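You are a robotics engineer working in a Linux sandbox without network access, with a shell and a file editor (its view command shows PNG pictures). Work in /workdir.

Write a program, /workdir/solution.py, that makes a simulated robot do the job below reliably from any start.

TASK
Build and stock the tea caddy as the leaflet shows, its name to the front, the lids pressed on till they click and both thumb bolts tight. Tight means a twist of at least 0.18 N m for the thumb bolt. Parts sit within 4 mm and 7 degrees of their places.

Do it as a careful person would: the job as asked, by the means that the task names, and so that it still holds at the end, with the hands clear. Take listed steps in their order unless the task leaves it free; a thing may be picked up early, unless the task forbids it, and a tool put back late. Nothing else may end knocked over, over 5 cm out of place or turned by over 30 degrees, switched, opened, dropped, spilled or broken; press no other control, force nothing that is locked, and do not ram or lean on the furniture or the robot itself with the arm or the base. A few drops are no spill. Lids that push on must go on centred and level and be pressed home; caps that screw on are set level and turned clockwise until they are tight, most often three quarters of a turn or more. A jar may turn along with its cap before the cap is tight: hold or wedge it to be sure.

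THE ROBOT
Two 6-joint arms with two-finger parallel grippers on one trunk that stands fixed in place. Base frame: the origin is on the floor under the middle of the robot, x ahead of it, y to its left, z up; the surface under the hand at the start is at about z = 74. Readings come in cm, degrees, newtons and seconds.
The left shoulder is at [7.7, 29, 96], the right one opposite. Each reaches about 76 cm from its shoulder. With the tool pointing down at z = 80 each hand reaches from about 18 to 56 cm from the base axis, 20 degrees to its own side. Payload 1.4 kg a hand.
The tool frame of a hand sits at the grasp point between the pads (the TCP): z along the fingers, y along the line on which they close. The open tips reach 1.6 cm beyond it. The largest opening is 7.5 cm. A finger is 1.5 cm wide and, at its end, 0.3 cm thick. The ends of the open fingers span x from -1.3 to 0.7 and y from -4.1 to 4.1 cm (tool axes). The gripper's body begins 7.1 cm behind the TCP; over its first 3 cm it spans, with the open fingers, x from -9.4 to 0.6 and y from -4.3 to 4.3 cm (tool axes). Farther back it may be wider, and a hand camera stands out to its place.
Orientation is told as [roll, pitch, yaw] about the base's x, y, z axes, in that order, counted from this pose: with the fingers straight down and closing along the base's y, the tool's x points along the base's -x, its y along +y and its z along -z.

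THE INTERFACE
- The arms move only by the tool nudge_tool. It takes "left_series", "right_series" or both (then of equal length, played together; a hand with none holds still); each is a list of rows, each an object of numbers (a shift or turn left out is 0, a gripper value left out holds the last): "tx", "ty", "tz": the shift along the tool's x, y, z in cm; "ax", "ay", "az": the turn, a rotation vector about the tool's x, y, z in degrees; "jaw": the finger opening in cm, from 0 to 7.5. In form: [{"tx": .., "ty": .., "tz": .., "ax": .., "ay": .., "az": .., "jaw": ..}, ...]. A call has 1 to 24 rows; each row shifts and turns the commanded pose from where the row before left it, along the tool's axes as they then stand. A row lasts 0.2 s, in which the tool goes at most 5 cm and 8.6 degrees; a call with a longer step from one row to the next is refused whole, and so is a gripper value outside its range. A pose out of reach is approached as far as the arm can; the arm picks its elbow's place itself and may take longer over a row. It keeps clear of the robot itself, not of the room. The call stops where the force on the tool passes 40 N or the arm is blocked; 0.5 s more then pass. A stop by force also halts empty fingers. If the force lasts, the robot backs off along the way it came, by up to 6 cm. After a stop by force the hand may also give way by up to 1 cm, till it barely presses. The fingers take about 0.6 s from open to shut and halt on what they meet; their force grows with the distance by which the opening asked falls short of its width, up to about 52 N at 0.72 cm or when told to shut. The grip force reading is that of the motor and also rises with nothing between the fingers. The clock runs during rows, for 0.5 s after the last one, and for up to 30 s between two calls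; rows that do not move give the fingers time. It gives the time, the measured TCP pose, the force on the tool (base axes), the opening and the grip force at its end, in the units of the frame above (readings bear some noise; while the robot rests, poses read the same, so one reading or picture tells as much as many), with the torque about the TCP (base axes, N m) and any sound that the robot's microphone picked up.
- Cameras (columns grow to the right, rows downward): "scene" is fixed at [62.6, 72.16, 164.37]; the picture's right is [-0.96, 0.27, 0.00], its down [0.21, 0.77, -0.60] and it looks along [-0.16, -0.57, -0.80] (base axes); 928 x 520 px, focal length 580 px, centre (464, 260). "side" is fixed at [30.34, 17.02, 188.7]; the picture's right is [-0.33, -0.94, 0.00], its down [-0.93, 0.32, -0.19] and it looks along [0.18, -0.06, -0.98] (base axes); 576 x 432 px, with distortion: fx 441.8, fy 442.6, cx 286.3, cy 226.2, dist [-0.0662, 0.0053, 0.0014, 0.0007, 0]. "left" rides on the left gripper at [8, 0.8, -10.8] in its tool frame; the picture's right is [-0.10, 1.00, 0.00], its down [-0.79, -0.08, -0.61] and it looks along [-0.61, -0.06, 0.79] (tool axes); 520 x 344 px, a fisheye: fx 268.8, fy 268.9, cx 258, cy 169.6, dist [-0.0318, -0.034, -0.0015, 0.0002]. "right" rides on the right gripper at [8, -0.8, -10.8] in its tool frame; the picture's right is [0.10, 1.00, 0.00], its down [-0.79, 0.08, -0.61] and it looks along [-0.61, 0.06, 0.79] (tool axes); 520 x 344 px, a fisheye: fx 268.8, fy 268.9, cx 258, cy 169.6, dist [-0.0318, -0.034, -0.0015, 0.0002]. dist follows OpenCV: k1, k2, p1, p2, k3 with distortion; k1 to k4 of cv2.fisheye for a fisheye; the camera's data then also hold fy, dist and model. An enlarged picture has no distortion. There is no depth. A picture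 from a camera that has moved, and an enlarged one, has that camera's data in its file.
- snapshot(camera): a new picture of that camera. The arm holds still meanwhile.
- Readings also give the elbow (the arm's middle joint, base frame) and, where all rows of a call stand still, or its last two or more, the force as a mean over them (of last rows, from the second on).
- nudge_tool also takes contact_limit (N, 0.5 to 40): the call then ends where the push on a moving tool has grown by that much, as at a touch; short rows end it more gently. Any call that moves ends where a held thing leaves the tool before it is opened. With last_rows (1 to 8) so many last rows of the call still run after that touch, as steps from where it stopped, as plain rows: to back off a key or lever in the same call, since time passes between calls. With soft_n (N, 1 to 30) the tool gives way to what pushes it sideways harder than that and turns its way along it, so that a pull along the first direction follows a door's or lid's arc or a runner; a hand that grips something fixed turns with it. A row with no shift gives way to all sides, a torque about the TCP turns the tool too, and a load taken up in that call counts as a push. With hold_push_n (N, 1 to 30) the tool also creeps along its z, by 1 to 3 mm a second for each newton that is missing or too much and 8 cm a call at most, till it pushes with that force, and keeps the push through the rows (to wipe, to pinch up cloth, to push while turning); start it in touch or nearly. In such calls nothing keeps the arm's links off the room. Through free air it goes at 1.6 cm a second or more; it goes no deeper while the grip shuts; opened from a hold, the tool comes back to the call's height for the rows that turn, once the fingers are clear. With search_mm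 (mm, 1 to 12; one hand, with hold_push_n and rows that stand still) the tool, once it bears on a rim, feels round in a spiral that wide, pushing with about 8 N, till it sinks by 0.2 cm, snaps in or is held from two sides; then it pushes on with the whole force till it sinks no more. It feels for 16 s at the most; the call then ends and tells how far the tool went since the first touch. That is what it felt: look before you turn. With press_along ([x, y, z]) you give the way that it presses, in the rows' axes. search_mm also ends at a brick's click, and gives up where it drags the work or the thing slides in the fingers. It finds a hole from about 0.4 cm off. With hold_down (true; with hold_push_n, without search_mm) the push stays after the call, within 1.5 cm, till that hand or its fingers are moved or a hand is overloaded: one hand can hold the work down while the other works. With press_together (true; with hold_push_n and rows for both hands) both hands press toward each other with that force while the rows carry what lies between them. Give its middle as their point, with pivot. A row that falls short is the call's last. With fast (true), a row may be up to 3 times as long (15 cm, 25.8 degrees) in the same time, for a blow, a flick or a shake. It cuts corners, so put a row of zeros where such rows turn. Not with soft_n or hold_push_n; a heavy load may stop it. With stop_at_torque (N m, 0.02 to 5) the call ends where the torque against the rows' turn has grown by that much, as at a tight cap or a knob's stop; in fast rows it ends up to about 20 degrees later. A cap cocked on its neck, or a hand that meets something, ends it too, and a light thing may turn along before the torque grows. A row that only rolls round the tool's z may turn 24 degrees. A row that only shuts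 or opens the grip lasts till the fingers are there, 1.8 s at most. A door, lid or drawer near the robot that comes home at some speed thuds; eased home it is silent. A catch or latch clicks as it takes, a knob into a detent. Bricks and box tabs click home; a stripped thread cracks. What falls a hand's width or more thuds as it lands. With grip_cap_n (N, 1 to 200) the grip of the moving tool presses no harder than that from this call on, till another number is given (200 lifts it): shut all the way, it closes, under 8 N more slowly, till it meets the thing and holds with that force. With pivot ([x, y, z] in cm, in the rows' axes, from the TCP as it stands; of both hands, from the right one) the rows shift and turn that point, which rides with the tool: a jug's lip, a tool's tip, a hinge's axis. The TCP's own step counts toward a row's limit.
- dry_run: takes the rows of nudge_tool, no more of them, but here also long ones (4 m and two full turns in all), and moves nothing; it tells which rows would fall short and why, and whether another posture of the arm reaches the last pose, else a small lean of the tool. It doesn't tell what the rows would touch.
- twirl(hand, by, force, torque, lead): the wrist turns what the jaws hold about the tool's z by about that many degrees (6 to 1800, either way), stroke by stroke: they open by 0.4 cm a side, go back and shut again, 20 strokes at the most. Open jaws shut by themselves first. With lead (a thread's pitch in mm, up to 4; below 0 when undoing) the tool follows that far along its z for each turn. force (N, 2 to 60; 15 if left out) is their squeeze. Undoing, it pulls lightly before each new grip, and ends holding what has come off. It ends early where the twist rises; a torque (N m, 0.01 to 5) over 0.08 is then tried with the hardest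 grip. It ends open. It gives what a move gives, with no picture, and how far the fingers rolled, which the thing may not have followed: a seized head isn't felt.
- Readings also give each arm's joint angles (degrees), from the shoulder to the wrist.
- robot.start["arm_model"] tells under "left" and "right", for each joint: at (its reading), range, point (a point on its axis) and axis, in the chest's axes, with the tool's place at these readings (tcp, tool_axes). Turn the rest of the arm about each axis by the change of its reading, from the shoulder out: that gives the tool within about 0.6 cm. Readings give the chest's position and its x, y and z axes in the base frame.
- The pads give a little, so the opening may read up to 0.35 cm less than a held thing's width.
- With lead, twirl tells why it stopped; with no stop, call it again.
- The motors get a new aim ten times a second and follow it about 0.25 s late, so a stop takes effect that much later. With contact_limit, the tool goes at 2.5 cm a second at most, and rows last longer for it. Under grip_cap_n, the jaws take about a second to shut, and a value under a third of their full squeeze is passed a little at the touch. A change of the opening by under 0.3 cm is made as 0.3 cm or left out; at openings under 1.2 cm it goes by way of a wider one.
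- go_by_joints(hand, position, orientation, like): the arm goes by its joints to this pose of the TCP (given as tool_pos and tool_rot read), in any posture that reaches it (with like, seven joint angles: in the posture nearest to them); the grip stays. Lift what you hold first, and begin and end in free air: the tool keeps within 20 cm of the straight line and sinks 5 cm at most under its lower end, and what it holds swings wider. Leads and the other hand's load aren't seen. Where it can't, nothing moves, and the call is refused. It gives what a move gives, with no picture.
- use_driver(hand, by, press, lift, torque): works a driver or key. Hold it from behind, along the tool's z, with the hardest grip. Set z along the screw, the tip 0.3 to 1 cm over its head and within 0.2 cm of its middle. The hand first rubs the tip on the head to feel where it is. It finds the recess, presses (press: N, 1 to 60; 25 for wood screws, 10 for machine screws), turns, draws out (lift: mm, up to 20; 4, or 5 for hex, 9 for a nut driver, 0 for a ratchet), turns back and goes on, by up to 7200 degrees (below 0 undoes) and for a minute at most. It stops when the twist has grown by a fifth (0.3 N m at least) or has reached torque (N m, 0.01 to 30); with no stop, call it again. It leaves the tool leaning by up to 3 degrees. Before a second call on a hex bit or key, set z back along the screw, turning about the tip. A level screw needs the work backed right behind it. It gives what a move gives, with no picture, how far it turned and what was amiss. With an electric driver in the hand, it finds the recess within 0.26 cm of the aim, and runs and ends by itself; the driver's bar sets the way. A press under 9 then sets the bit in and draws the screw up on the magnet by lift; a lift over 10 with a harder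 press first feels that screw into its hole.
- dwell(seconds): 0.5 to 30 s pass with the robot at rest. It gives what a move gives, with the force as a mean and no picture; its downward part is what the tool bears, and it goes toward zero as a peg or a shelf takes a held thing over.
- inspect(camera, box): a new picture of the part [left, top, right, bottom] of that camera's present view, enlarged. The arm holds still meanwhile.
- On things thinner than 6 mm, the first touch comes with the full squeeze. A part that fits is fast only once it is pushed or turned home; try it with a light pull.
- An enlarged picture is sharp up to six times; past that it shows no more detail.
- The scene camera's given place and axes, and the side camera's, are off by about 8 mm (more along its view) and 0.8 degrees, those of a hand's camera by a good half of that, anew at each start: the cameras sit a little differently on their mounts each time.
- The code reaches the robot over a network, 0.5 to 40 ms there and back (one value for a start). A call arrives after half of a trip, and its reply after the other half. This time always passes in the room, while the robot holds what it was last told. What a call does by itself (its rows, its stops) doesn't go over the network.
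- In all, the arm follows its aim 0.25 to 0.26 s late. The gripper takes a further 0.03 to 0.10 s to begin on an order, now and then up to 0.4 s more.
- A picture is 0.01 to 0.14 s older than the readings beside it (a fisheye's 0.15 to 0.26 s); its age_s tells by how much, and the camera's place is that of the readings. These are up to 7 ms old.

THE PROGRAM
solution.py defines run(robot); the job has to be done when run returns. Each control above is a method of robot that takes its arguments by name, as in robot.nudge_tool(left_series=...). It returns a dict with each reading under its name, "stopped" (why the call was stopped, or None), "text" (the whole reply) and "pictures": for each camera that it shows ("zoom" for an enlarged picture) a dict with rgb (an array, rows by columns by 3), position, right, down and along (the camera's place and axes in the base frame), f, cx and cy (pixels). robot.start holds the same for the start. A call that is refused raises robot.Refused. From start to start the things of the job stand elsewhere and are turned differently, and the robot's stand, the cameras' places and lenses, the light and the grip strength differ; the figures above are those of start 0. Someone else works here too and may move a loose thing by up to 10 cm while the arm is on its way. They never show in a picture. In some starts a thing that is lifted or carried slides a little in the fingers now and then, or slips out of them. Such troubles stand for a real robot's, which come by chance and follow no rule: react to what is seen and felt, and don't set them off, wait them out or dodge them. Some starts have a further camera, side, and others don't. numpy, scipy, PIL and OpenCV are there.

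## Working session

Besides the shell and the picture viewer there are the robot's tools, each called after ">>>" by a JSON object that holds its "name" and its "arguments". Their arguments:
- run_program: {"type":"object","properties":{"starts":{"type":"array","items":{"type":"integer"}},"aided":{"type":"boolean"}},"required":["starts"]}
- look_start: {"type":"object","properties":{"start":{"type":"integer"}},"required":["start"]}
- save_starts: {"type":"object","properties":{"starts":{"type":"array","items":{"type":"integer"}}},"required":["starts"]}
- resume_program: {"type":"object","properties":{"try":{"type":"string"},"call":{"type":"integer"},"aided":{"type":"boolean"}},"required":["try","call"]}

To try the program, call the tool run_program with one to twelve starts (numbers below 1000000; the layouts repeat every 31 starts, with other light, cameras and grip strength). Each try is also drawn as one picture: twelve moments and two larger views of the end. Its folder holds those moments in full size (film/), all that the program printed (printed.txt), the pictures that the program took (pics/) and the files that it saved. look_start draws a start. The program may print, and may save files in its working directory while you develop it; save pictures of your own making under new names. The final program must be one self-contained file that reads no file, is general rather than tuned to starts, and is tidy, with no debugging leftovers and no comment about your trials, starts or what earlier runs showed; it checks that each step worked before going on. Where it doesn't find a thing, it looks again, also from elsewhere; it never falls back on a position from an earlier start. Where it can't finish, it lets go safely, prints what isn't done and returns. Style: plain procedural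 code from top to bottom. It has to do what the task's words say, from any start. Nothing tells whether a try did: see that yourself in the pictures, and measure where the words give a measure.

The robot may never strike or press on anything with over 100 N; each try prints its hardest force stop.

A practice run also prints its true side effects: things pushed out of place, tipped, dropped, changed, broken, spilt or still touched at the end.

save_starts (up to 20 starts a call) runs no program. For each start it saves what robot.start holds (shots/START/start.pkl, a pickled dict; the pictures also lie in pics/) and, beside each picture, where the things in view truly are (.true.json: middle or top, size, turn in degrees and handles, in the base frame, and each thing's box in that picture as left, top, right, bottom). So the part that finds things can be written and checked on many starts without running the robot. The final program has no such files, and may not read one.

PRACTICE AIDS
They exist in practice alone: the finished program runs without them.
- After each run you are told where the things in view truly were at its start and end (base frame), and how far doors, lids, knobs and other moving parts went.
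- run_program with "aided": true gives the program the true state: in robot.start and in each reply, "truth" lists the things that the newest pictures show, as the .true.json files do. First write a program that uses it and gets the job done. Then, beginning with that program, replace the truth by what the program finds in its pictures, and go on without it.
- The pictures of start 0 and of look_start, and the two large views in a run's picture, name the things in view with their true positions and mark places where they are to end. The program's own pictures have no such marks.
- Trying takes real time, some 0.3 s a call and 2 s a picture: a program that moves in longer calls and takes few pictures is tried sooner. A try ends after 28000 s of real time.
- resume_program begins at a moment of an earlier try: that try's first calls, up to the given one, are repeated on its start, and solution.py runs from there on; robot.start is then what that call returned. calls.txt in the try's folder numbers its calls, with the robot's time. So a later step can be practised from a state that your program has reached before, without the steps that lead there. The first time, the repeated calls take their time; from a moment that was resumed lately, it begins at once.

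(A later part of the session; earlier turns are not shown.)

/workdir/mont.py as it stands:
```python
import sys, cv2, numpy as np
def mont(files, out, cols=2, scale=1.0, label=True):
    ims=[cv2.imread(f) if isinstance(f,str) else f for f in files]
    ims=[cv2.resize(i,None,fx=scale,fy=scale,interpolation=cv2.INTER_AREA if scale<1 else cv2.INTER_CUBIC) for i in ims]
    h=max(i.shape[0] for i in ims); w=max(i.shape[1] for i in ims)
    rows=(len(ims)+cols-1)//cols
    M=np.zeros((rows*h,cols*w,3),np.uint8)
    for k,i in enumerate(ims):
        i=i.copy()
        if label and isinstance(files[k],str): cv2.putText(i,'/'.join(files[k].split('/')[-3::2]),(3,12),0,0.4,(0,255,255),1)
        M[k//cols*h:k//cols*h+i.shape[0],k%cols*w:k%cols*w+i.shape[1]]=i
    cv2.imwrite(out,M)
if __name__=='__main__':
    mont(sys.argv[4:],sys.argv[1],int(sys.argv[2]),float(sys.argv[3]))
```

>>> {"name": "run_program", "arguments": {"starts": [1,3,8,10,13,14], "aided": true}}

```text
start 1: the program ran to its end; ended at 0 s after 2 calls; force stops 0; side effects: none; picture: runs/004_start1/film.png
truly, at the start (base frame, cm): tea caddy middle [46.4, 20.3, 76.0], turned -91.0 degrees; long divider middle [33.3, 16.8, 75.8], turned -86.0 degrees; short divider middle [48.4, -1.8, 75.8], turned -89.0 degrees; short divider middle [48.4, -6.0, 75.8], turned -89.0 degrees; short divider middle [48.4, -10.2, 75.8], turned -89.0 degrees; sugar carton middle [36.5, -5.5, 76.3], turned -83.0 degrees; coffee carton middle [26.0, -20.6, 76.3], turned 20.0 degrees; creamer carton middle [35.2, -21.2, 76.3], turned -30.0 degrees; cocoa carton middle [34.1, -13.3, 76.3], turned 1.0 degrees; black tea tin middle [60.5, 54.4, 77.7], turned 46.0 degrees; green tea tin middle [26.0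, 59.2, 77.7], turned 39.0 degrees; camomile tin middle [43.8, 43.9, 77.7], turned -174.0 degrees; spoon beaker middle [44.3, 60.3, 77.7], turned 91.0 degrees; handle post middle [51.7, -17.6, 79.2], turned -101.0 degrees; handle post middle [50.6, -23.1, 79.2], turned -101.0 degrees; handle bar middle [25.3, 21.5, 75.0], turned -95.0 degrees
truly, at the end (base frame, cm): tea caddy middle [46.4, 20.3, 76.0], turned -91.0 degrees; long divider middle [33.3, 16.8, 75.8], turned -86.0 degrees; short divider middle [48.4, -1.8, 75.8], turned -89.0 degrees; short divider middle [48.4, -6.0, 75.8], turned -89.0 degrees; short divider middle [48.4, -10.2, 75.8], turned -89.0 degrees; sugar carton middle [36.5, -5.5, 76.3], turned -83.0 degrees; coffee carton middle [26.0, -20.6, 76.3], turned 20.0 degrees; creamer carton middle [35.2, -21.2, 76.3], turned -30.0 degrees; cocoa carton middle [34.1, -13.3, 76.3], turned 1.0 degrees; black tea tin middle [60.5, 54.4, 77.7], turned 46.0 degrees; green tea tin middle [26.0, 59.2, 77.7], turned 39.0 degrees; camomile tin middle [43.8, 43.9, 77.7], turned -174.0 degrees; spoon beaker middle [44.3, 60.3, 77.7], turned 91.0 degrees; handle post middle [51.7, -17.6, 79.2], turned -101.0 degrees; handle post middle [50.6, -23.1, 79.2], turned -101.0 degrees; handle bar middle [25.3, 21.5, 75.0], turned -95.0 degrees

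start 3: the program ran to its end; ended at 0 s after 2 calls; force stops 0; side effects: none; picture: runs/004_start3/film.png
truly, at the start (base frame, cm): tea caddy middle [49.5, -0.4, 76.0], turned 84.0 degrees; long divider middle [36.0, 0.3, 75.8], turned -89.0 degrees; short divider middle [53.6, -21.6, 75.8], turned -85.0 degrees; short divider middle [53.9, -25.8, 75.8], turned -85.0 degrees; short divider middle [54.3, -30.0, 75.8], turned -85.0 degrees; sugar carton middle [28.1, -25.5, 76.3], turned -110.0 degrees; coffee carton middle [41.6, -28.7, 76.3], turned 94.0 degrees; creamer carton middle [52.9, -52.2, 76.3], turned -55.0 degrees; cocoa carton middle [33.5, -46.6, 76.3], turned -161.0 degrees; black tea tin middle [47.7, 23.6, 77.7], turned 14.0 degrees; green tea tin middle [61.9, 37.6, 77.7], turned -10.0 degrees; camomile tin middle [46.0, 37.9, 77.7], turned -90.0 degrees; spoon beaker middle [28.5, 36.3, 77.7], turned -89.0 degrees; handle post middle [52.1, -36.8, 79.2], turned -98.0 degrees; handle post middle [51.3, -42.3, 79.2], turned -98.0 degrees; handle bar middle [26.4, -2.5, 75.0], turned -89.0 degrees
truly, at the end (base frame, cm): tea caddy middle [49.5, -0.4, 76.0], turned 84.0 degrees; long divider middle [36.0, 0.3, 75.8], turned -89.0 degrees; short divider middle [53.6, -21.6, 75.8], turned -85.0 degrees; short divider middle [53.9, -25.8, 75.8], turned -85.0 degrees; short divider middle [54.3, -30.0, 75.8], turned -85.0 degrees; sugar carton middle [28.1, -25.5, 76.3], turned -110.0 degrees; coffee carton middle [41.6, -28.7, 76.3], turned 94.0 degrees; creamer carton middle [52.9, -52.2, 76.3], turned -55.0 degrees; cocoa carton middle [33.5, -46.6, 76.3], turned -161.0 degrees; black tea tin middle [47.7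, 23.6, 77.7], turned 14.0 degrees; green tea tin middle [61.9, 37.6, 77.7], turned -10.0 degrees; camomile tin middle [46.0, 37.9, 77.7], turned -90.0 degrees; spoon beaker middle [28.5, 36.3, 77.7], turned -89.0 degrees; handle post middle [52.1, -36.8, 79.2], turned -98.0 degrees; handle post middle [51.3, -42.3, 79.2], turned -98.0 degrees; handle bar middle [26.4, -2.5, 75.0], turned -89.0 degrees

start 8: the program ran to its end; ended at 0 s after 2 calls; force stops 0; side effects: none; picture: runs/004_start8/film.png
truly, at the start (base frame, cm): tea caddy middle [52.3, 4.5, 76.0], turned -90.0 degrees; long divider middle [40.5, 1.7, 75.8], turned -96.0 degrees; short divider middle [57.8, -16.6, 75.8], turned -92.0 degrees; short divider middle [57.6, -20.8, 75.8], turned -92.0 degrees; short divider middle [57.4, -25.0, 75.8], turned -92.0 degrees; sugar carton middle [48.2, -37.7, 76.3], turned -103.0 degrees; coffee carton middle [57.2, -47.3, 76.3], turned 30.0 degrees; creamer carton middle [33.7, -21.8, 76.3], turned -102.0 degrees; cocoa carton middle [42.1, -19.4, 76.3], turned -23.0 degrees; black tea tin middle [41.5, 45.7, 77.7], turned 63.0 degrees; green tea tin middle [68.5, 40.0, 77.7], turned -113.0 degrees; camomile tin middle [51.1, 46.5, 77.7], turned -104.0 degrees; spoon beaker middle [64.7, 22.0, 77.7], turned -66.0 degrees; handle post middle [56.6, -31.7, 79.2], turned -86.0 degrees; handle post middle [57.0, -37.3, 79.2], turned -86.0 degrees; handle bar middle [33.4, 3.0, 75.0], turned -87.0 degrees
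truly, at the end (base frame, cm): tea caddy middle [52.3, 4.5, 76.0], turned -90.0 degrees; long divider middle [40.5, 1.7, 75.8], turned -96.0 degrees; short divider middle [57.8, -16.6, 75.8], turned -92.0 degrees; short divider middle [57.6, -20.8, 75.8], turned -92.0 degrees; short divider middle [57.4, -25.0, 75.8], turned -92.0 degrees; sugar carton middle [48.2, -37.7, 76.3], turned -103.0 degrees; coffee carton middle [57.2, -47.3, 76.3], turned 30.0 degrees; creamer carton middle [33.7, -21.8, 76.3], turned -102.0 degrees; cocoa carton middle [42.1, -19.4, 76.3], turned -23.0 degrees; black tea tin middle [41.5, 45.7, 77.7], turned 63.0 degrees; green tea tin middle [68.5, 40.0, 77.7], turned -113.0 degrees; camomile tin middle [51.1, 46.5, 77.7], turned -104.0 degrees; spoon beaker middle [64.7, 22.0, 77.7], turned -66.0 degrees; handle post middle [56.6, -31.7, 79.2], turned -86.0 degrees; handle post middle [57.0, -37.3, 79.2], turned -86.0 degrees; handle bar middle [33.4, 3.0, 75.0], turned -87.0 degrees

start 10: the program ran to its end; ended at 0 s after 2 calls; force stops 0; side effects: none; picture: runs/004_start10/film.png
truly, at the start (base frame, cm): tea caddy middle [51.6, 18.3, 76.0], turned -92.0 degrees; long divider middle [39.5, 21.4, 75.8], turned -96.0 degrees; short divider middle [59.1, -3.7, 75.8], turned -93.0 degrees; short divider middle [58.8, -7.9, 75.8], turned -93.0 degrees; short divider middle [58.6, -12.1, 75.8], turned -93.0 degrees; sugar carton middle [30.0, -7.4, 76.3], turned 11.0 degrees; coffee carton middle [44.8, -8.4, 76.3], turned -6.0 degrees; creamer carton middle [47.0, -20.3, 76.3], turned 27.0 degrees; cocoa carton middle [38.2, -18.2, 76.3], turned -48.0 degrees; black tea tin middle [69.3, 44.4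, 77.7], turned 67.0 degrees; green tea tin middle [50.1, 61.7, 77.7], turned 133.0 degrees; camomile tin middle [56.7, 40.2, 77.7], turned -154.0 degrees; spoon beaker middle [37.6, 59.5, 77.7], turned 58.0 degrees; handle post middle [59.3, -20.8, 79.2], turned -122.0 degrees; handle post middle [56.4, -25.5, 79.2], turned -122.0 degrees; handle bar middle [33.2, 21.4, 75.0], turned -90.0 degrees
truly, at the end (base frame, cm): tea caddy middle [51.6, 18.3, 76.0], turned -92.0 degrees; long divider middle [39.5, 21.4, 75.8], turned -96.0 degrees; short divider middle [59.1, -3.7, 75.8], turned -93.0 degrees; short divider middle [58.8, -7.9, 75.8], turned -93.0 degrees; short divider middle [58.6, -12.1, 75.8], turned -93.0 degrees; sugar carton middle [30.0, -7.4, 76.3], turned 11.0 degrees; coffee carton middle [44.8, -8.4, 76.3], turned -6.0 degrees; creamer carton middle [47.0, -20.3, 76.3], turned 27.0 degrees; cocoa carton middle [38.2, -18.2, 76.3], turned -48.0 degrees; black tea tin middle [69.3, 44.4, 77.7], turned 67.0 degrees; green tea tin middle [50.1, 61.7, 77.7], turned 133.0 degrees; camomile tin middle [56.7, 40.2, 77.7], turned -154.0 degrees; spoon beaker middle [37.6, 59.5, 77.7], turned 58.0 degrees; handle post middle [59.3, -20.8, 79.2], turned -122.0 degrees; handle post middle [56.4, -25.5, 79.2], turned -122.0 degrees; handle bar middle [33.2, 21.4, 75.0], turned -90.0 degrees

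start 13: the program ran to its end; ended at 0 s after 2 calls; force stops 0; side effects: none; picture: runs/004_start13/film.png
truly, at the start (base frame, cm): tea caddy middle [54.5, 14.0, 76.0], turned -86.0 degrees; long divider middle [41.1, 15.2, 75.8], turned -93.0 degrees; short divider middle [57.4, -9.1, 75.8], turned -88.0 degrees; short divider middle [57.5, -13.3, 75.8], turned -88.0 degrees; short divider middle [57.7, -17.4, 75.8], turned -88.0 degrees; sugar carton middle [32.6, -0.5, 76.3], turned -81.0 degrees; coffee carton middle [59.9, -41.0, 76.3], turned -70.0 degrees; creamer carton middle [34.3, -27.8, 76.3], turned -31.0 degrees; cocoa carton middle [38.6, -9.7, 76.3], turned -53.0 degrees; black tea tin middle [70.7, 31.5, 77.7], turned 147.0 degrees; green tea tin middle [33.7, 53.1, 77.7], turned 92.0 degrees; camomile tin middle [60.7, 39.5, 77.7], turned 170.0 degrees; spoon beaker middle [73.2, 47.8, 77.7], turned -18.0 degrees; handle post middle [49.9, -24.8, 79.2], turned -121.0 degrees; handle post middle [47.0, -29.6, 79.2], turned -121.0 degrees; handle bar middle [32.4, 20.2, 75.0], turned -91.0 degrees
truly, at the end (base frame, cm): tea caddy middle [54.5, 14.0, 76.0], turned -86.0 degrees; long divider middle [41.1, 15.2, 75.8], turned -93.0 degrees; short divider middle [57.4, -9.1, 75.8], turned -88.0 degrees; short divider middle [57.5, -13.3, 75.8], turned -88.0 degrees; short divider middle [57.7, -17.4, 75.8], turned -88.0 degrees; sugar carton middle [32.6, -0.5, 76.3], turned -81.0 degrees; coffee carton middle [59.9, -41.0, 76.3], turned -70.0 degrees; creamer carton middle [34.3, -27.8, 76.3], turned -31.0 degrees; cocoa carton middle [38.6, -9.7, 76.3], turned -53.0 degrees; black tea tin middle [70.7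, 31.5, 77.7], turned 147.0 degrees; green tea tin middle [33.7, 53.1, 77.7], turned 92.0 degrees; camomile tin middle [60.7, 39.5, 77.7], turned 170.0 degrees; spoon beaker middle [73.2, 47.8, 77.7], turned -18.0 degrees; handle post middle [49.9, -24.8, 79.2], turned -121.0 degrees; handle post middle [47.0, -29.6, 79.2], turned -121.0 degrees; handle bar middle [32.4, 20.2, 75.0], turned -91.0 degrees

start 14: the program ran to its end; ended at 0 s after 2 calls; force stops 0; side effects: none; picture: runs/004_start14/film.png
truly, at the start (base frame, cm): tea caddy middle [47.3, 13.1, 76.0], turned -85.0 degrees; long divider middle [33.6, 13.5, 75.8], turned -90.0 degrees; short divider middle [51.8, -7.3, 75.8], turned -90.0 degrees; short divider middle [51.8, -11.5, 75.8], turned -90.0 degrees; short divider middle [51.8, -15.7, 75.8], turned -90.0 degrees; sugar carton middle [36.3, -13.6, 76.3], turned 2.0 degrees; coffee carton middle [26.9, -14.4, 76.3], turned 164.0 degrees; creamer carton middle [67.8, -23.1, 76.3], turned 19.0 degrees; cocoa carton middle [34.3, -23.3, 76.3], turned 70.0 degrees; black tea tin middle [45.3, 47.4, 77.7], turned 88.0 degrees; green tea tin middle [70.8, 45.5, 77.7], turned -159.0 degrees; camomile tin middle [38.9, 55.2, 77.7], turned -59.0 degrees; spoon beaker middle [60.7, 58.4, 77.7], turned 95.0 degrees; handle post middle [49.0, -22.2, 79.2], turned -92.0 degrees; handle post middle [48.8, -27.8, 79.2], turned -92.0 degrees; handle bar middle [27.9, 10.7, 75.0], turned -91.0 degrees
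truly, at the end (base frame, cm): tea caddy middle [47.3, 13.1, 76.0], turned -85.0 degrees; long divider middle [33.6, 13.5, 75.8], turned -90.0 degrees; short divider middle [51.8, -7.3, 75.8], turned -90.0 degrees; short divider middle [51.8, -11.5, 75.8], turned -90.0 degrees; short divider middle [51.8, -15.7, 75.8], turned -90.0 degrees; sugar carton middle [36.3, -13.6, 76.3], turned 2.0 degrees; coffee carton middle [26.9, -14.4, 76.3], turned 164.0 degrees; creamer carton middle [67.8, -23.1, 76.3], turned 19.0 degrees; cocoa carton middle [34.3, -23.3, 76.3], turned 70.0 degrees; black tea tin middle [45.3, 47.4, 77.7], turned 88.0 degrees; green tea tin middle [70.8, 45.5, 77.7], turned -159.0 degrees; camomile tin middle [38.9, 55.2, 77.7], turned -59.0 degrees; spoon beaker middle [60.7, 58.4, 77.7], turned 95.0 degrees; handle post middle [49.0, -22.2, 79.2], turned -92.0 degrees; handle post middle [48.8, -27.8, 79.2], turned -92.0 degrees; handle bar middle [27.9, 10.7, 75.0], turned -91.0 degrees
```

```bash
cd /workdir; python3 mont.py tmp/b.png 3 1.0 runs/004_start{1,3,8,10,13,14}/pics/002_zoom.png
```

```text
(no output)
```

View /workdir/tmp/b.png

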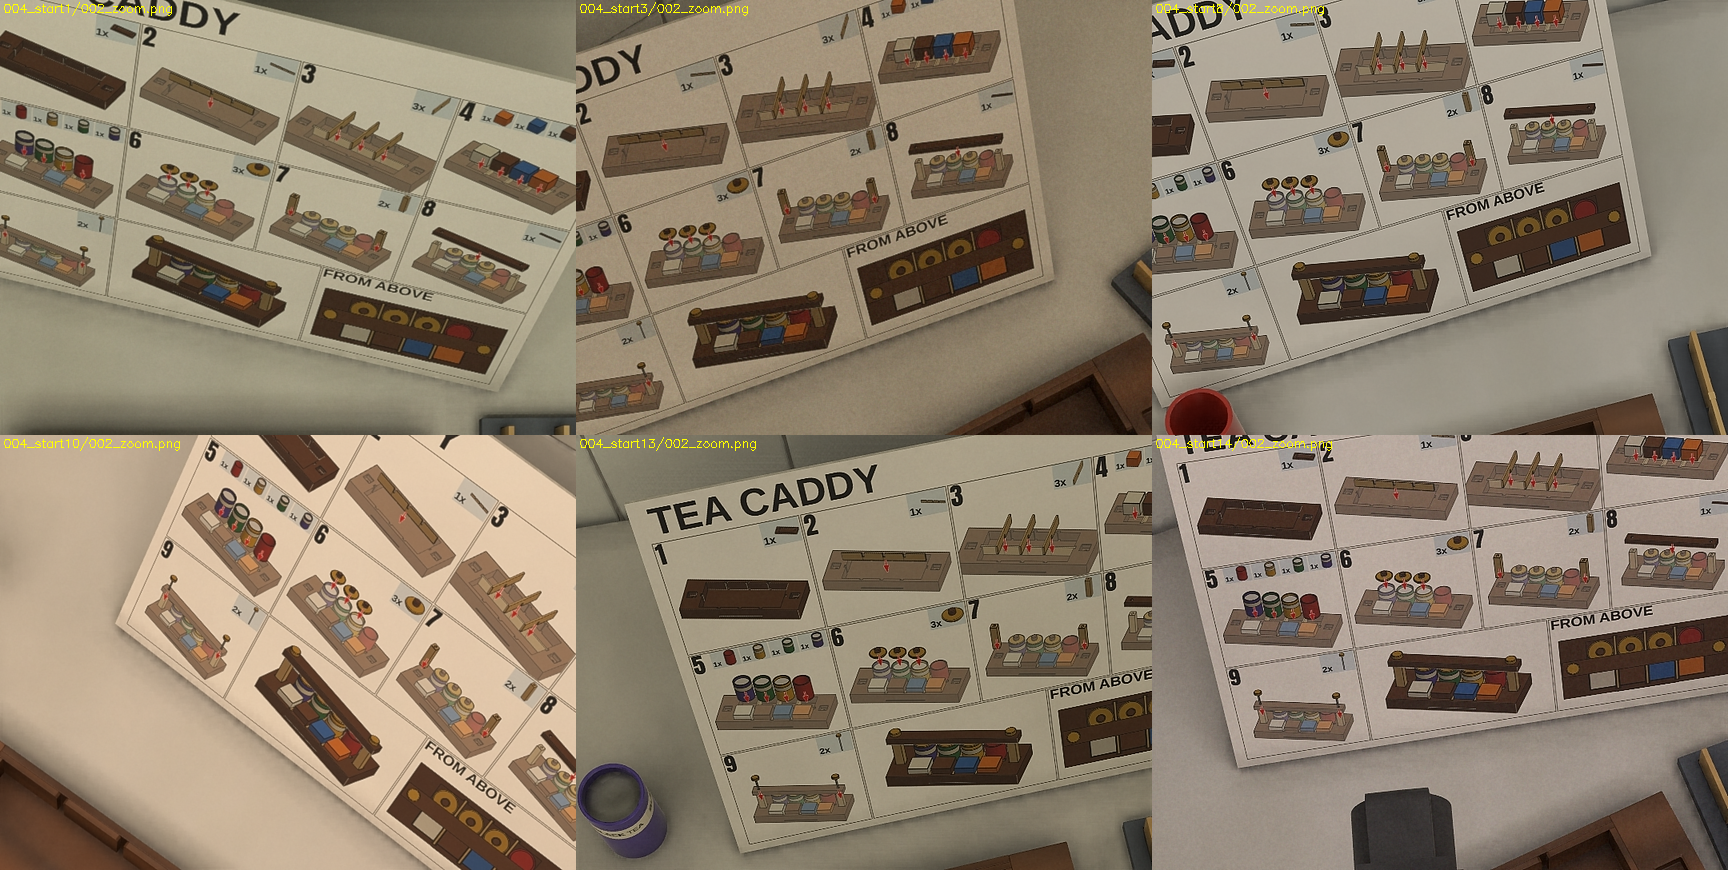

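```bash
cd /workdir; cat > solution.py <<'E'
import numpy as np, time, os
from scipy.spatial.transform import Rotation as Rot
D=np.diag([-1.,1,-1])
def pose(r,h):
    return np.array(r[h+'_tool_pos']), Rot.from_euler('xyz',r[h+'_tool_rot'],degrees=True).as_matrix()@D
def rows(p0,R0,p1,R1,step=3,turn=6):
    w=Rot.from_matrix(R0.T@R1).as_rotvec()
    n=int(max(1,np.ceil(np.linalg.norm(p1-p0)/step),np.ceil(np.degrees(np.linalg.norm(w))/turn)))
    out=[];R=R0
    for i in range(n):
        t=R.T@(p1-p0)/n; a=np.degrees(w)/n
        out.append(dict(tx=t[0],ty=t[1],tz=t[2],ax=a[0],ay=a[1],az=a[2])); R=R@Rot.from_rotvec(w/n).as_matrix()
    return out
def run(robot):
    print(os.getcwd(), os.path.exists('/workdir/mont.py'), os.cpu_count())
    r=robot.start
    p,R=pose(r,'left')
    def show(tag,r,t0): print(tag,r['time'],r['left_tool_pos'],r['left_tool_rot'],r['left_ft_force'],r['left_ft_torque'],r['left_joint angles'],r['stopped'],list(r['pictures']),'%.1f'%(time.time()-t0))
    p1=np.array([44.,12,92]);R1=D
    t0=time.time(); r=robot.nudge_tool(left_series=rows(p,R,p1,R1)); show('go',r,t0); print(r['text'])
    t0=time.time(); r=robot.nudge_tool(left_series=[{}]*3); show('still',r,t0)
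    t0=time.time(); r=robot.dwell(seconds=2); show('dwell',r,t0)
    for k in ('tx','ty','tz'):
        for s in (.1,.1,.1,.1,.1,-.1,-.1,-.1,-.1,-.1,-.1,-.1,-.1):
            t0=time.time(); r=robot.nudge_tool(left_series=[{k:s}]); show(k+str(s),r,t0)
    t0=time.time(); r=robot.snapshot(camera='left'); show('snap',r,t0); print(r['text'])
    t0=time.time(); r=robot.inspect(camera='left',box=[130,86,390,258]); show('insp',r,t0); print(r['text'],{k:v for k,v in r['pictures']['zoom'].items() if k!='rgb'})
    t0=time.time(); r=robot.inspect(camera='left',box=[60,100,160,200]); show('insp',r,t0); print(r['text'],{k:v for k,v in r['pictures']['zoom'].items() if k!='rgb'})
    r=robot.dry_run(left_series=[dict(tx=-20)]); print(r['text'])
E
```

```text
(no output)
```

>>> {"name": "run_program", "arguments": {"starts": [0]}}

```text
start 0: the program crashed; ended at 35 s after 43 calls; force stops 0; side effects: none; picture: runs/005_start0/film.png
truly, at the start (base frame, cm): tea caddy middle [53.0, 10.3, 76.0], turned -88.0 degrees; long divider middle [39.8, 8.0, 75.8], turned -91.0 degrees; short divider middle [56.8, -12.3, 75.8], turned -90.0 degrees; short divider middle [56.8, -16.5, 75.8], turned -90.0 degrees; short divider middle [56.8, -20.7, 75.8], turned -90.0 degrees; sugar carton middle [69.9, -26.2, 76.3], turned -150.0 degrees; coffee carton middle [34.9, -21.5, 76.3], turned 115.0 degrees; creamer carton middle [80.9, -28.8, 76.3], turned -55.0 degrees; cocoa carton middle [40.7, -10.6, 76.3], turned -3.0 degrees; black tea tin middle [56.4, 34.1, 77.7], turned 81.0 degrees; green tea tin middle [69.1, 21.6, 77.7], turned 34.0 degrees; camomile tin middle [33.9, 49.9, 77.7], turned -32.0 degrees; spoon beaker middle [52.2, 46.7, 77.7],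 turned 128.0 degrees; handle post middle [44.8, -28.6, 79.2], turned -107.0 degrees; handle post middle [43.2, -34.0, 79.2], turned -107.0 degrees; handle bar middle [32.0, 2.3, 75.0], turned -95.0 degrees
truly, at the end (base frame, cm): tea caddy middle [53.0, 10.3, 76.0], turned -88.0 degrees; long divider middle [39.8, 8.0, 75.8], turned -91.0 degrees; short divider middle [56.8, -12.3, 75.8], turned -90.0 degrees; short divider middle [56.8, -16.5, 75.8], turned -90.0 degrees; short divider middle [56.8, -20.7, 75.8], turned -90.0 degrees; sugar carton middle [69.9, -26.2, 76.3], turned -150.0 degrees; coffee carton middle [34.9, -21.5, 76.3], turned 115.0 degrees; creamer carton middle [80.9, -28.8, 76.3], turned -55.0 degrees; cocoa carton middle [40.7, -10.6, 76.3], turned -3.0 degrees; black tea tin middle [56.4, 34.1, 77.7], turned 81.0 degrees; green tea tin middle [69.1, 21.6, 77.7], turned 34.0 degrees; camomile tin middle [33.9, 49.9, 77.7], turned -32.0 degrees; spoon beaker middle [52.2, 46.7, 77.7], turned 128.0 degrees; handle post middle [44.8, -28.6, 79.2], turned -107.0 degrees; handle post middle [43.2, -34.0, 79.2], turned -107.0 degrees; handle bar middle [32.0, 2.3, 75.0], turned -95.0 degrees
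None [] 0.7
tz0.1 26.3 [44.33, 11.89, 92.23] [-0.4, -0.4, -0.1] [-1.0, 1.1, -0.6] [0.02, 0.0, 0.01] [22.9, 46.1, 0.0, 53.2, 80.2, 89.8, 22.8] None [] 0.8
tz0.1 27.1 [44.32, 11.89, 92.23] [-0.4, -0.4, -0.1] [-1.3, 0.5, 0.4] [-0.02, -0.01, -0.03] [22.9, 46.1, 0.0, 53.2, 80.2, 89.8, 22.8] None [] 1.2
tz0.1 27.8 [44.34, 11.88, 92.22] [-0.4, -0.5, -0.1] [-0.9, 0.3, 0.2] [0.01, 0.01, -0.05] [22.9, 46.0, 0.0, 53.3, 80.1, 89.8, 22.8] None [] 0.7
tz0.1 28.6 [44.38, 11.86, 92.21] [-0.5, -0.6, -0.1] [-0.3, 0.5, 1.3] [0.01, 0.04, 0.01] [22.9, 46.0, 0.0, 53.3, 79.9, 89.8, 22.8] None [] 0.6
tz-0.1 29.3 [44.37, 11.85, 92.21] [-0.5, -0.6, -0.1] [-0.4, -0.4, 0.3] [-0.01, -0.01, -0.02] [22.9, 46.0, 0.0, 53.3, 79.9, 89.8, 22.8] None [] 0.7
tz-0.1 30.0 [44.37, 11.85, 92.21] [-0.4, -0.6, -0.1] [0.1, -0.1, 1.3] [0.03, 0.04, -0.03] [22.9, 46.1, 0.0, 53.3, 79.9, 89.8, 22.8] None [] 0.7
tz-0.1 30.8 [44.36, 11.85, 92.21] [-0.4, -0.6, -0.1] [-0.8, 0.4, -0.4] [0.0, 0.0, -0.02] [23.0, 46.1, 0.0, 53.3, 80.0, 89.8, 22.8] None [] 0.8
tz-0.1 31.5 [44.37, 11.85, 92.21] [-0.4, -0.6, -0.1] [-2.0, 1.0, -0.2] [-0.03, -0.03, -0.02] [22.9, 46.1, 0.0, 53.2, 80.0, 89.8, 22.8] None [] 0.7
tz-0.1 32.3 [44.27, 11.85, 92.22] [-0.4, -0.4, -0.1] [-3.4, 1.0, -1.0] [0.01, 0.01, 0.01] [23.0, 46.1, 0.0, 53.2, 80.2, 89.8, 22.9] None [] 1.2
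tz-0.1 33.0 [44.27, 11.84, 92.23] [-0.4, -0.4, -0.1] [-2.5, 0.9, -1.6] [-0.01, -0.04, -0.02] [23.0, 46.1, 0.0, 53.1, 80.2, 89.8, 22.9] None [] 0.6
tz-0.1 33.7 [44.29, 11.83, 92.32] [-0.4, -0.4, -0.1] [-2.2, 1.1, -0.1] [-0.03, -0.01, -0.03] [23.0, 46.2, 0.0, 52.8, 80.5, 89.8, 22.9] None [] 0.6
tz-0.1 34.5 [44.3, 11.84, 92.44] [-0.4, -0.4, -0.1] [-2.9, 1.4, -1.5] [-0.01, 0.01, -0.01] [23.0, 46.2, 0.0, 52.5, 80.8, 89.8, 22.9] None [] 0.7
Traceback (most recent call last):
  File "solution.py", line 26, in run
    t0=time.time(); r=robot.snapshot(camera='left'); show('snap',r,t0); print(r['text'])
                                                     ~~~~^^^^^^^^^^^^^
  File "solution.py", line 18, in show
    def show(tag,r,t0): print(tag,r['time'],r['left_tool_pos'],r['left_tool_rot'],r['left_ft_force'],r['left_ft_torque'],r['left_joint angles'],r['stopped'],list(r['pictures']),'%.1f'%(time.time()-t0))
                                  ~^^^^^^^^
KeyError: 'time'
```

```bash
cd /workdir; d=$(ls -d runs/* | tail -1); cat $d/printed.txt; ls $d/pics; head -5 $d/calls.txt
```

```text
/workdir/runs/005_start0 True 2
go 1.9 [43.68, 11.85, 92.34] [-0.3, 0.0, 0.1] [-0.2, 0.2, -0.3] [0.03, 0.04, 0.02] [23.2, 44.8, 0.0, 55.3, 79.8, 89.8, 23.4] None [] 2.0
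time: 1.9
left_tool_pos: [43.68, 11.85, 92.34]
left_tool_rot: [-0.3, 0.0, 0.1]
left_ft_force: [-0.2, 0.2, -0.3]
left_ft_torque: [0.03, 0.04, 0.02]
left_opening: 7.5
left_gripper_force: 0.2
left_joint angles: [23.2, 44.8, 0.0, 55.3, 79.8, 89.8, 23.4]
left_elbow: [24.9, 21.9, 114.7]
right_tool_pos: [27.76, -44.2, 99.41]
right_tool_rot: [-0.8, -0.1, -0.2]
right_ft_force: [0.0, 0.0, 0.2]
right_ft_torque: [-0.01, 0.01, 0.02]
right_opening: 7.5
right_gripper_force: 0.1
right_joint angles: [-28.1, 5.2, 0.0, 96.0, 78.4, 90.7, -27.9]
right_elbow: [9.91, -32.12, 122.31]
left joints allow a turn about the tool's z of: [140.0, -90.0]
chest position: [0.01, 0.01, 95.99]
chest axes: [[1.0, 0.0, 0.0], [0.0, 1.0, 0.0], [0.0, 0.0, 1.0]]
still 3.0 [43.69, 11.87, 92.31] [-0.2, 0.0, 0.2] [-2.1, 0.4, 0.3] [0.0, 0.03, 0.04] [23.2, 44.8, 0.0, 55.3, 79.8, 89.8, 23.4] None [] 1.2
dwell 5.5 [43.71, 11.88, 92.31] [-0.2, -0.1, 0.2] [-1.8, 0.6, -0.4] [0.03, 0.04, 0.01] [23.2, 44.8, 0.0, 55.3, 79.8, 89.8, 23.4] None [] 1.8
tx0.1 6.3 [43.69, 11.87, 92.31] [-0.2, -0.1, 0.1] [-1.4, 0.0, -0.3] [0.01, 0.02, 0.05] [23.2, 44.8, 0.0, 55.3, 79.7, 89.8, 23.4] None [] 1.6
tx0.1 7.0 [43.73, 11.88, 92.32] [-0.3, -0.2, 0.2] [2.9, -1.6, 1.2] [0.02, 0.05, 0.01] [23.2, 44.7, 0.0, 55.5, 79.6, 89.8, 23.4] None [] 0.8
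tx0.1 7.8 [43.62, 11.89, 92.17] [-0.2, 0.0, 0.1] [1.4, -0.9, 1.6] [0.01, -0.01, -0.01] [23.2, 44.7, 0.0, 55.9, 79.4, 89.8, 23.4] None [] 0.6
tx0.1 8.5 [43.52, 11.9, 92.05] [-0.1, 0.2, 0.1] [1.3, -1.5, 0.6] [0.01, 0.03, -0.01] [23.3, 44.6, 0.0, 56.2, 79.3, 89.8, 23.4] None [] 0.8
tx0.1 9.3 [43.38, 11.96, 91.73] [0.0, 0.6, 0.1] [3.3, -1.3, 0.0] [0.0, 0.05, 0.03] [23.3, 44.5, 0.0, 57.2, 78.8, 89.8, 23.4] None [] 0.8
tx-0.1 10.0 [43.4, 11.99, 91.73] [0.1, 0.6, 0.1] [-0.4, 0.2, -0.1] [0.01, -0.03, 0.03] [23.2, 44.6, 0.0, 57.0, 78.9, 89.8, 23.4] None [] 0.8
tx-0.1 10.7 [43.47, 11.97, 91.78] [0.0, 0.5, 0.1] [-2.8, -0.1, -1.1] [-0.01, -0.01, 0.04] [23.2, 44.7, 0.0, 56.8, 79.0, 89.8, 23.4] None [] 0.7
tx-0.1 11.5 [43.55, 11.96, 91.84] [-0.1, 0.3, 0.2] [-0.9, -0.1, -0.7] [-0.01, -0.04, 0.0] [23.2, 44.7, 0.0, 56.6, 79.0, 89.8, 23.4] None [] 1.4
tx-0.1 12.2 [43.66, 11.88, 91.99] [-0.2, 0.1, 0.2] [-2.6, 1.6, -0.8] [-0.02, -0.02, 0.01] [23.2, 44.8, 0.0, 56.2, 79.0, 89.8, 23.4] None [] 0.7
tx-0.1 13.0 [43.77, 11.89, 92.07] [-0.3, -0.2, 0.1] [-2.8, 0.9, -0.9] [-0.02, 0.0, 0.04] [23.2, 44.8, 0.0, 55.9, 79.1, 89.8, 23.3] None [] 0.8
tx-0.1 13.7 [43.93, 11.83, 92.27] [-0.4, -0.4, 0.1] [-3.7, 1.1, -1.6] [-0.01, -0.05, 0.0] [23.2, 45.0, 0.0, 55.0, 79.4, 89.8, 23.3] None [] 0.6
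tx-0.1 14.4 [44.07, 11.88, 92.18] [-0.4, -0.4, 0.1] [-4.9, 1.6, -1.8] [-0.03, 0.03, 0.0] [23.0, 45.4, 0.0, 54.4, 79.7, 89.8, 23.2] None [] 0.8
tx-0.1 15.2 [44.12, 11.85, 92.19] [-0.3, -0.3, 0.1] [-4.1, 1.9, -1.7] [-0.02, -0.03, 0.0] [23.0, 45.7, 0.0, 53.9, 79.9, 89.8, 23.2] None [] 0.7
ty0.1 15.9 [44.2, 11.89, 92.24] [-0.4, -0.4, 0.1] [-2.7, 1.4, 0.0] [-0.02, 0.01, 0.02] [22.9, 45.7, 0.0, 53.8, 79.9, 89.8, 23.1] None [] 0.7
ty0.1 16.7 [44.26, 11.98, 92.22] [-0.4, -0.4, 0.1] [-1.8, 0.8, -0.3] [-0.04, -0.01, 0.03] [22.8, 45.7, 0.0, 53.8, 79.9, 89.8, 23.0] None [] 1.4
ty0.1 17.4 [44.25, 12.07, 92.2] [-0.4, -0.4, 0.1] [-0.5, -0.7, -0.2] [-0.02, -0.01, 0.04] [22.7, 45.7, 0.0, 53.9, 79.9, 89.8, 22.9] None [] 0.7
ty0.1 18.2 [44.28, 12.15, 92.21] [-0.4, -0.4, 0.1] [0.1, -0.3, 0.7] [0.01, 0.01, 0.02] [22.6, 45.7, 0.0, 53.9, 79.9, 89.8, 22.8] None [] 0.8
ty0.1 18.9 [44.33, 12.23, 92.2] [-0.4, -0.4, 0.2] [0.3, -0.8, 1.1] [-0.02, 0.0, 0.02] [22.5, 45.7, 0.0, 53.9, 79.9, 89.8, 22.7] None [] 0.7
ty-0.1 19.6 [44.33, 12.23, 92.2] [-0.4, -0.4, 0.2] [0.4, -1.2, 0.6] [0.02, 0.0, 0.02] [22.5, 45.7, 0.0, 53.9, 79.9, 89.8, 22.7] None [] 0.7
ty-0.1 20.4 [44.31, 12.19, 92.2] [-0.4, -0.4, 0.1] [-0.5, 0.0, -0.4] [-0.01, -0.01, 0.02] [22.6, 45.7, 0.0, 53.9, 79.9, 89.8, 22.7] None [] 0.8
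ty-0.1 21.1 [44.3, 12.14, 92.2] [-0.4, -0.4, 0.1] [0.0, -0.3, 0.2] [-0.02, 0.0, 0.05] [22.6, 45.7, 0.0, 53.9, 79.9, 89.8, 22.7] None [] 0.7
ty-0.1 21.9 [44.28, 12.09, 92.21] [-0.4, -0.4, 0.0] [-1.9, 0.7, -1.0] [-0.03, -0.03, 0.02] [22.7, 45.8, 0.0, 53.8, 80.0, 89.8, 22.7] None [] 1.3
ty-0.1 22.6 [44.25, 12.06, 92.21] [-0.4, -0.4, 0.0] [-3.0, 1.8, -0.7] [0.0, 0.01, -0.03] [22.7, 45.8, 0.0, 53.8, 80.0, 89.8, 22.7] None [] 0.6
ty-0.1 23.4 [44.24, 12.04, 92.21] [-0.4, -0.4, -0.1] [-3.0, 1.4, -0.2] [-0.01, -0.04, 0.03] [22.8, 45.8, 0.0, 53.8, 80.0, 89.8, 22.7] None [] 0.7
ty-0.1 24.1 [44.33, 11.92, 92.25] [-0.4, -0.4, -0.1] [-1.9, 1.1, -0.6] [-0.05, -0.01, -0.04] [22.9, 46.1, 0.0, 53.2, 80.2, 89.8, 22.8] None [] 0.8
ty-0.1 24.8 [44.33, 11.91, 92.24] [-0.4, -0.4, -0.1] [-3.1, 1.4, -0.8] [0.0, -0.02, -0.05] [22.9, 46.1, 0.0, 53.2, 80.2, 89.8, 22.8] None [] 0.8
tz0.1 25.6 [44.33, 11.9, 92.24] [-0.4, -0.4, -0.1] [-2.4, 1.5, -0.8] [0.0, -0.01, -0.01] [22.9, 46.1, 0.0, 53.2, 80.2, 89.8, 22.8] None [] 0.7
tz0.1 26.3 [44.33, 11.89, 92.23] [-0.4, -0.4, -0.1] [-1.0, 1.1, -0.6] [0.02, 0.0, 0.01] [22.9, 46.1, 0.0, 53.2, 80.2, 89.8, 22.8] None [] 0.8
tz0.1 27.1 [44.32, 11.89, 92.23] [-0.4, -0.4, -0.1] [-1.3, 0.5, 0.4] [-0.02, -0.01, -0.03] [22.9, 46.1, 0.0, 53.2, 80.2, 89.8, 22.8] None [] 1.2
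tz0.1 27.8 [44.34, 11.88, 92.22] [-0.4, -0.5, -0.1] [-0.9, 0.3, 0.2] [0.01, 0.01, -0.05] [22.9, 46.0, 0.0, 53.3, 80.1, 89.8, 22.8] None [] 0.7
tz0.1 28.6 [44.38, 11.86, 92.21] [-0.5, -0.6, -0.1] [-0.3, 0.5, 1.3] [0.01, 0.04, 0.01] [22.9, 46.0, 0.0, 53.3, 79.9, 89.8, 22.8] None [] 0.6
tz-0.1 29.3 [44.37, 11.85, 92.21] [-0.5, -0.6, -0.1] [-0.4, -0.4, 0.3] [-0.01, -0.01, -0.02] [22.9, 46.0, 0.0, 53.3, 79.9, 89.8, 22.8] None [] 0.7
tz-0.1 30.0 [44.37, 11.85, 92.21] [-0.4, -0.6, -0.1] [0.1, -0.1, 1.3] [0.03, 0.04, -0.03] [22.9, 46.1, 0.0, 53.3, 79.9, 89.8, 22.8] None [] 0.7
tz-0.1 30.8 [44.36, 11.85, 92.21] [-0.4, -0.6, -0.1] [-0.8, 0.4, -0.4] [0.0, 0.0, -0.02] [23.0, 46.1, 0.0, 53.3, 80.0, 89.8, 22.8] None [] 0.8
tz-0.1 31.5 [44.37, 11.85, 92.21] [-0.4, -0.6, -0.1] [-2.0, 1.0, -0.2] [-0.03, -0.03, -0.02] [22.9, 46.1, 0.0, 53.2, 80.0, 89.8, 22.8] None [] 0.7
tz-0.1 32.3 [44.27, 11.85, 92.22] [-0.4, -0.4, -0.1] [-3.4, 1.0, -1.0] [0.01, 0.01, 0.01] [23.0, 46.1, 0.0, 53.2, 80.2, 89.8, 22.9] None [] 1.2
tz-0.1 33.0 [44.27, 11.84, 92.23] [-0.4, -0.4, -0.1] [-2.5, 0.9, -1.6] [-0.01, -0.04, -0.02] [23.0, 46.1, 0.0, 53.1, 80.2, 89.8, 22.9] None [] 0.6
tz-0.1 33.7 [44.29, 11.83, 92.32] [-0.4, -0.4, -0.1] [-2.2, 1.1, -0.1] [-0.03, -0.01, -0.03] [23.0, 46.2, 0.0, 52.8, 80.5, 89.8, 22.9] None [] 0.6
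tz-0.1 34.5 [44.3, 11.84, 92.44] [-0.4, -0.4, -0.1] [-2.9, 1.4, -1.5] [-0.01, 0.01, -0.01] [23.0, 46.2, 0.0, 52.5, 80.8, 89.8, 22.9] None [] 0.7
Traceback (most recent call last):
  File "solution.py", line 26, in run
    t0=time.time(); r=robot.snapshot(camera='left'); show('snap',r,t0); print(r['text'])
                                                     ~~~~^^^^^^^^^^^^^
  File "solution.py", line 18, in show
    def show(tag,r,t0): print(tag,r['time'],r['left_tool_pos'],r['left_tool_rot'],r['left_ft_force'],r['left_ft_torque'],r['left_joint angles'],r['stopped'],list(r['pictures']),'%.1f'%(time.time()-t0))
                                  ~^^^^^^^^
KeyError: 'time'
000_left.json
000_left.png
000_right.json
000_right.png
000_scene.json
000_scene.png
000_side.json
000_side.png
049_left.json
049_left.png
1 1.9 s nudge_tool
2 3.0 s nudge_tool
3 5.5 s dwell
4 6.3 s nudge_tool
5 7.0 s nudge_tool
```

```bash
cd /workdir; cat > kin.py <<'E'
import numpy as np
from scipy.spatial.transform import Rotation as Rot
DOWN=np.diag([-1.,1,-1])
UP=np.array([0.,0,1])
def rot(v): return Rot.from_rotvec(v,degrees=True).as_matrix()
def rvec(R): return Rot.from_matrix(R).as_rotvec(degrees=True)
def frame(p=(0,0,0),R=np.eye(3)):
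    T=np.eye(4);T[:3,:3]=R;T[:3,3]=p;return T
def inv(T): return frame(-T[:3,:3].T@T[:3,3],T[:3,:3].T)
def read_pose(r,h): return frame(r[h+'_tool_pos'],Rot.from_euler('xyz',r[h+'_tool_rot'],degrees=True).as_matrix()@DOWN)
def tool(p,yaw=0,tilt=0,roll=0): return frame(p,rot([0,0,yaw])@rot([0,-tilt,0])@rot([roll,0,0])@DOWN)
def poe(m,q):
    T=np.eye(4)
    for a,p,x,x0 in zip(m['axis'],m['point'],q,m['at']):
        a=np.array(a);p=np.array(p)
        if not a.any(): continue
        R=rot(a/np.linalg.norm(a)*(x-x0)); T=T@frame(p-R@p,R)
    return frame([0,0,96])@T@frame(m['tcp'],np.array(m['tool_axes']).T)
def rows(A,B,step=4,turn=7):
    w=rvec(A[:3,:3].T@B[:3,:3]); d=B[:3,3]-A[:3,3]
    n=int(max(1,np.ceil(np.linalg.norm(d)/step),np.ceil(np.linalg.norm(w)/turn)))
    out=[];R=A[:3,:3]
    for i in range(n):
        t=R.T@d/n; a=w/n
        out.append(dict(tx=t[0],ty=t[1],tz=t[2],ax=a[0],ay=a[1],az=a[2])); R=R@rot(a)
    return out
E
python3 - <<'E'
import pickle,numpy as np
from kin import *
np.set_printoptions(precision=3,suppress=True,linewidth=150)
for s in (0,1,2,3,8,10):
  d=pickle.load(open(f'/workdir/shots/{s}/start.pkl','rb'))
  for h in ('left','right'):
    m=d['arm_model'][h]; P=np.array(m['point']);A=np.array(m['axis']);q=m['at']
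    R=np.array(m['tool_axes']).T
    # W
    W=P[5]+A[5]*((P[6]-P[5])@A[5])
    u=P[3]-P[1]; f=P[4]-P[3]; l=W-P[4]
    az=np.degrees(np.arctan2(P[1][1]-P[0][1],P[1][0]-P[0][0])); rad=np.cross(A[1],UP)
    az=np.degrees(np.arctan2(rad[1],rad[0]))
    el=lambda v:np.degrees(np.arctan2(v[2],v@rad))
    print(s,h,'az',round(az,2),q[0],'r0',np.hypot(*(P[1]-P[0])[:2]).round(2),'L',np.linalg.norm([u,f,l],axis=1),'off',np.array([el(u)+q[1],el(f)-el(u)+q[3],el(l)-el(f)+q[4]]),'lat',(W-P[0])@A[1],'W in tool',R.T@(W-m['tcp']))
d=pickle.load(open(f'/workdir/shots/0/start.pkl','rb'))
print(poe(d['arm_model']['left'],[22.9, 46.1, 0.0, 53.2, 80.2, 89.8, 22.8]))
print(poe(d['arm_model']['left'],[0, 0, 0.0, 90, 90, 90, 0]))
print(poe(d['arm_model']['left'],[0, 0, 0.0, 90, 90, 100, 0]))
print(poe(d['arm_model']['right'],[0, 0, 0.0, 90, 90, 100, 0]))
print(poe(d['arm_model']['left'],[0, 0, 0.0, 90, 90, 90, 10]))
print(poe(d['arm_model']['right'],[0, 0, 0.0, 90, 90, 90, 10]))
E
```

```text
0 left az -29.58 29.58 r0 2.0 L [26.395 25.227  7.399] off [ 90.008  13.765 -13.787] lat -0.0004350000000013807 W in tool [ -4.401  -0.    -16.631]
0 right az -28.15 -28.15 r0 2.0 L [26.4   25.227  7.391] off [ 89.989  13.771 -13.784] lat 0.0044889999999991725 W in tool [ -4.403   0.002 -16.634]
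1 left az -7.35 7.35 r0 2.0 L [26.4   25.222  7.397] off [ 89.995  13.763 -13.735] lat -0.002345999999998908 W in tool [ -4.398  -0.007 -16.631]
1 right az -19.07 -19.07 r0 2.0 L [26.398 25.222  7.399] off [ 90.001  13.765 -13.746] lat 0.002643999999998633 W in tool [ -4.404   0.003 -16.637]
2 left az -45.98 45.98 r0 2.0 L [26.402 25.223  7.4  ] off [ 89.999  13.77  -13.805] lat 0.0009963334343826918 W in tool [ -4.401   0.006 -16.633]
2 right az 11.25 11.25 r0 2.0 L [26.396 25.228  7.402] off [ 90.007  13.772 -13.783] lat -0.003957991571619753 W in tool [ -4.402  -0.007 -16.631]
3 left az -46.71 46.71 r0 2.0 L [26.395 25.222  7.403] off [ 90.002  13.768 -13.756] lat -0.0003039999999980403 W in tool [ -4.404   0.006 -16.623]
3 right az -43.16 -43.16 r0 2.0 L [26.399 25.226  7.401] off [ 90.012  13.758 -13.788] lat -0.0020444417480034796 W in tool [ -4.401   0.002 -16.634]
8 left az 29.65 -29.65 r0 2.0 L [26.397 25.225  7.404] off [ 90.005  13.754 -13.76 ] lat -0.001067999999998852 W in tool [ -4.403   0.002 -16.625]
8 right az -36.55 -36.55 r0 2.0 L [26.395 25.225  7.398] off [ 89.996  13.77  -13.763] lat 0.0015150000000049243 W in tool [ -4.407  -0.006 -16.631]
10 left az 44.43 -44.43 r0 2.0 L [26.402 25.227  7.397] off [ 90.006  13.743 -13.778] lat 0.0006079999999987727 W in tool [ -4.395  -0.002 -16.632]
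10 right az -21.81 -21.81 r0 2.0 L [26.397 25.222  7.4  ] off [ 89.994  13.786 -13.78 ] lat 0.005732000000001091 W in tool [ -4.398  -0.    -16.633]
[[-1.     0.002  0.007 44.301]
 [ 0.002  1.    -0.007 11.911]
 [-0.007 -0.007 -1.    92.213]
 [ 0.     0.     0.     1.   ]]
[[ -1.      0.      0.     28.098]
 [  0.      1.      0.     30.003]
 [ -0.      0.     -1.    104.37 ]
 [  0.      0.      0.      1.   ]]
[[ -1.      0.      0.     28.098]
 [  0.      0.985   0.174  32.891]
 [ -0.      0.174  -0.985 104.624]
 [  0.      0.      0.      1.   ]]
[[ -1.      0.      0.     28.103]
 [  0.      0.985  -0.174 -32.885]
 [ -0.     -0.174  -0.985 104.627]
 [  0.      0.      0.      1.   ]]
[[ -0.985  -0.174   0.     28.165]
 [ -0.174   0.985   0.     29.239]
 [ -0.      0.     -1.    104.37 ]
 [  0.      0.      0.      1.   ]]
[[ -0.985   0.174   0.     28.171]
 [  0.174   0.985   0.    -29.233]
 [ -0.      0.     -1.    104.374]
 [  0.      0.      0.      1.   ]]
```

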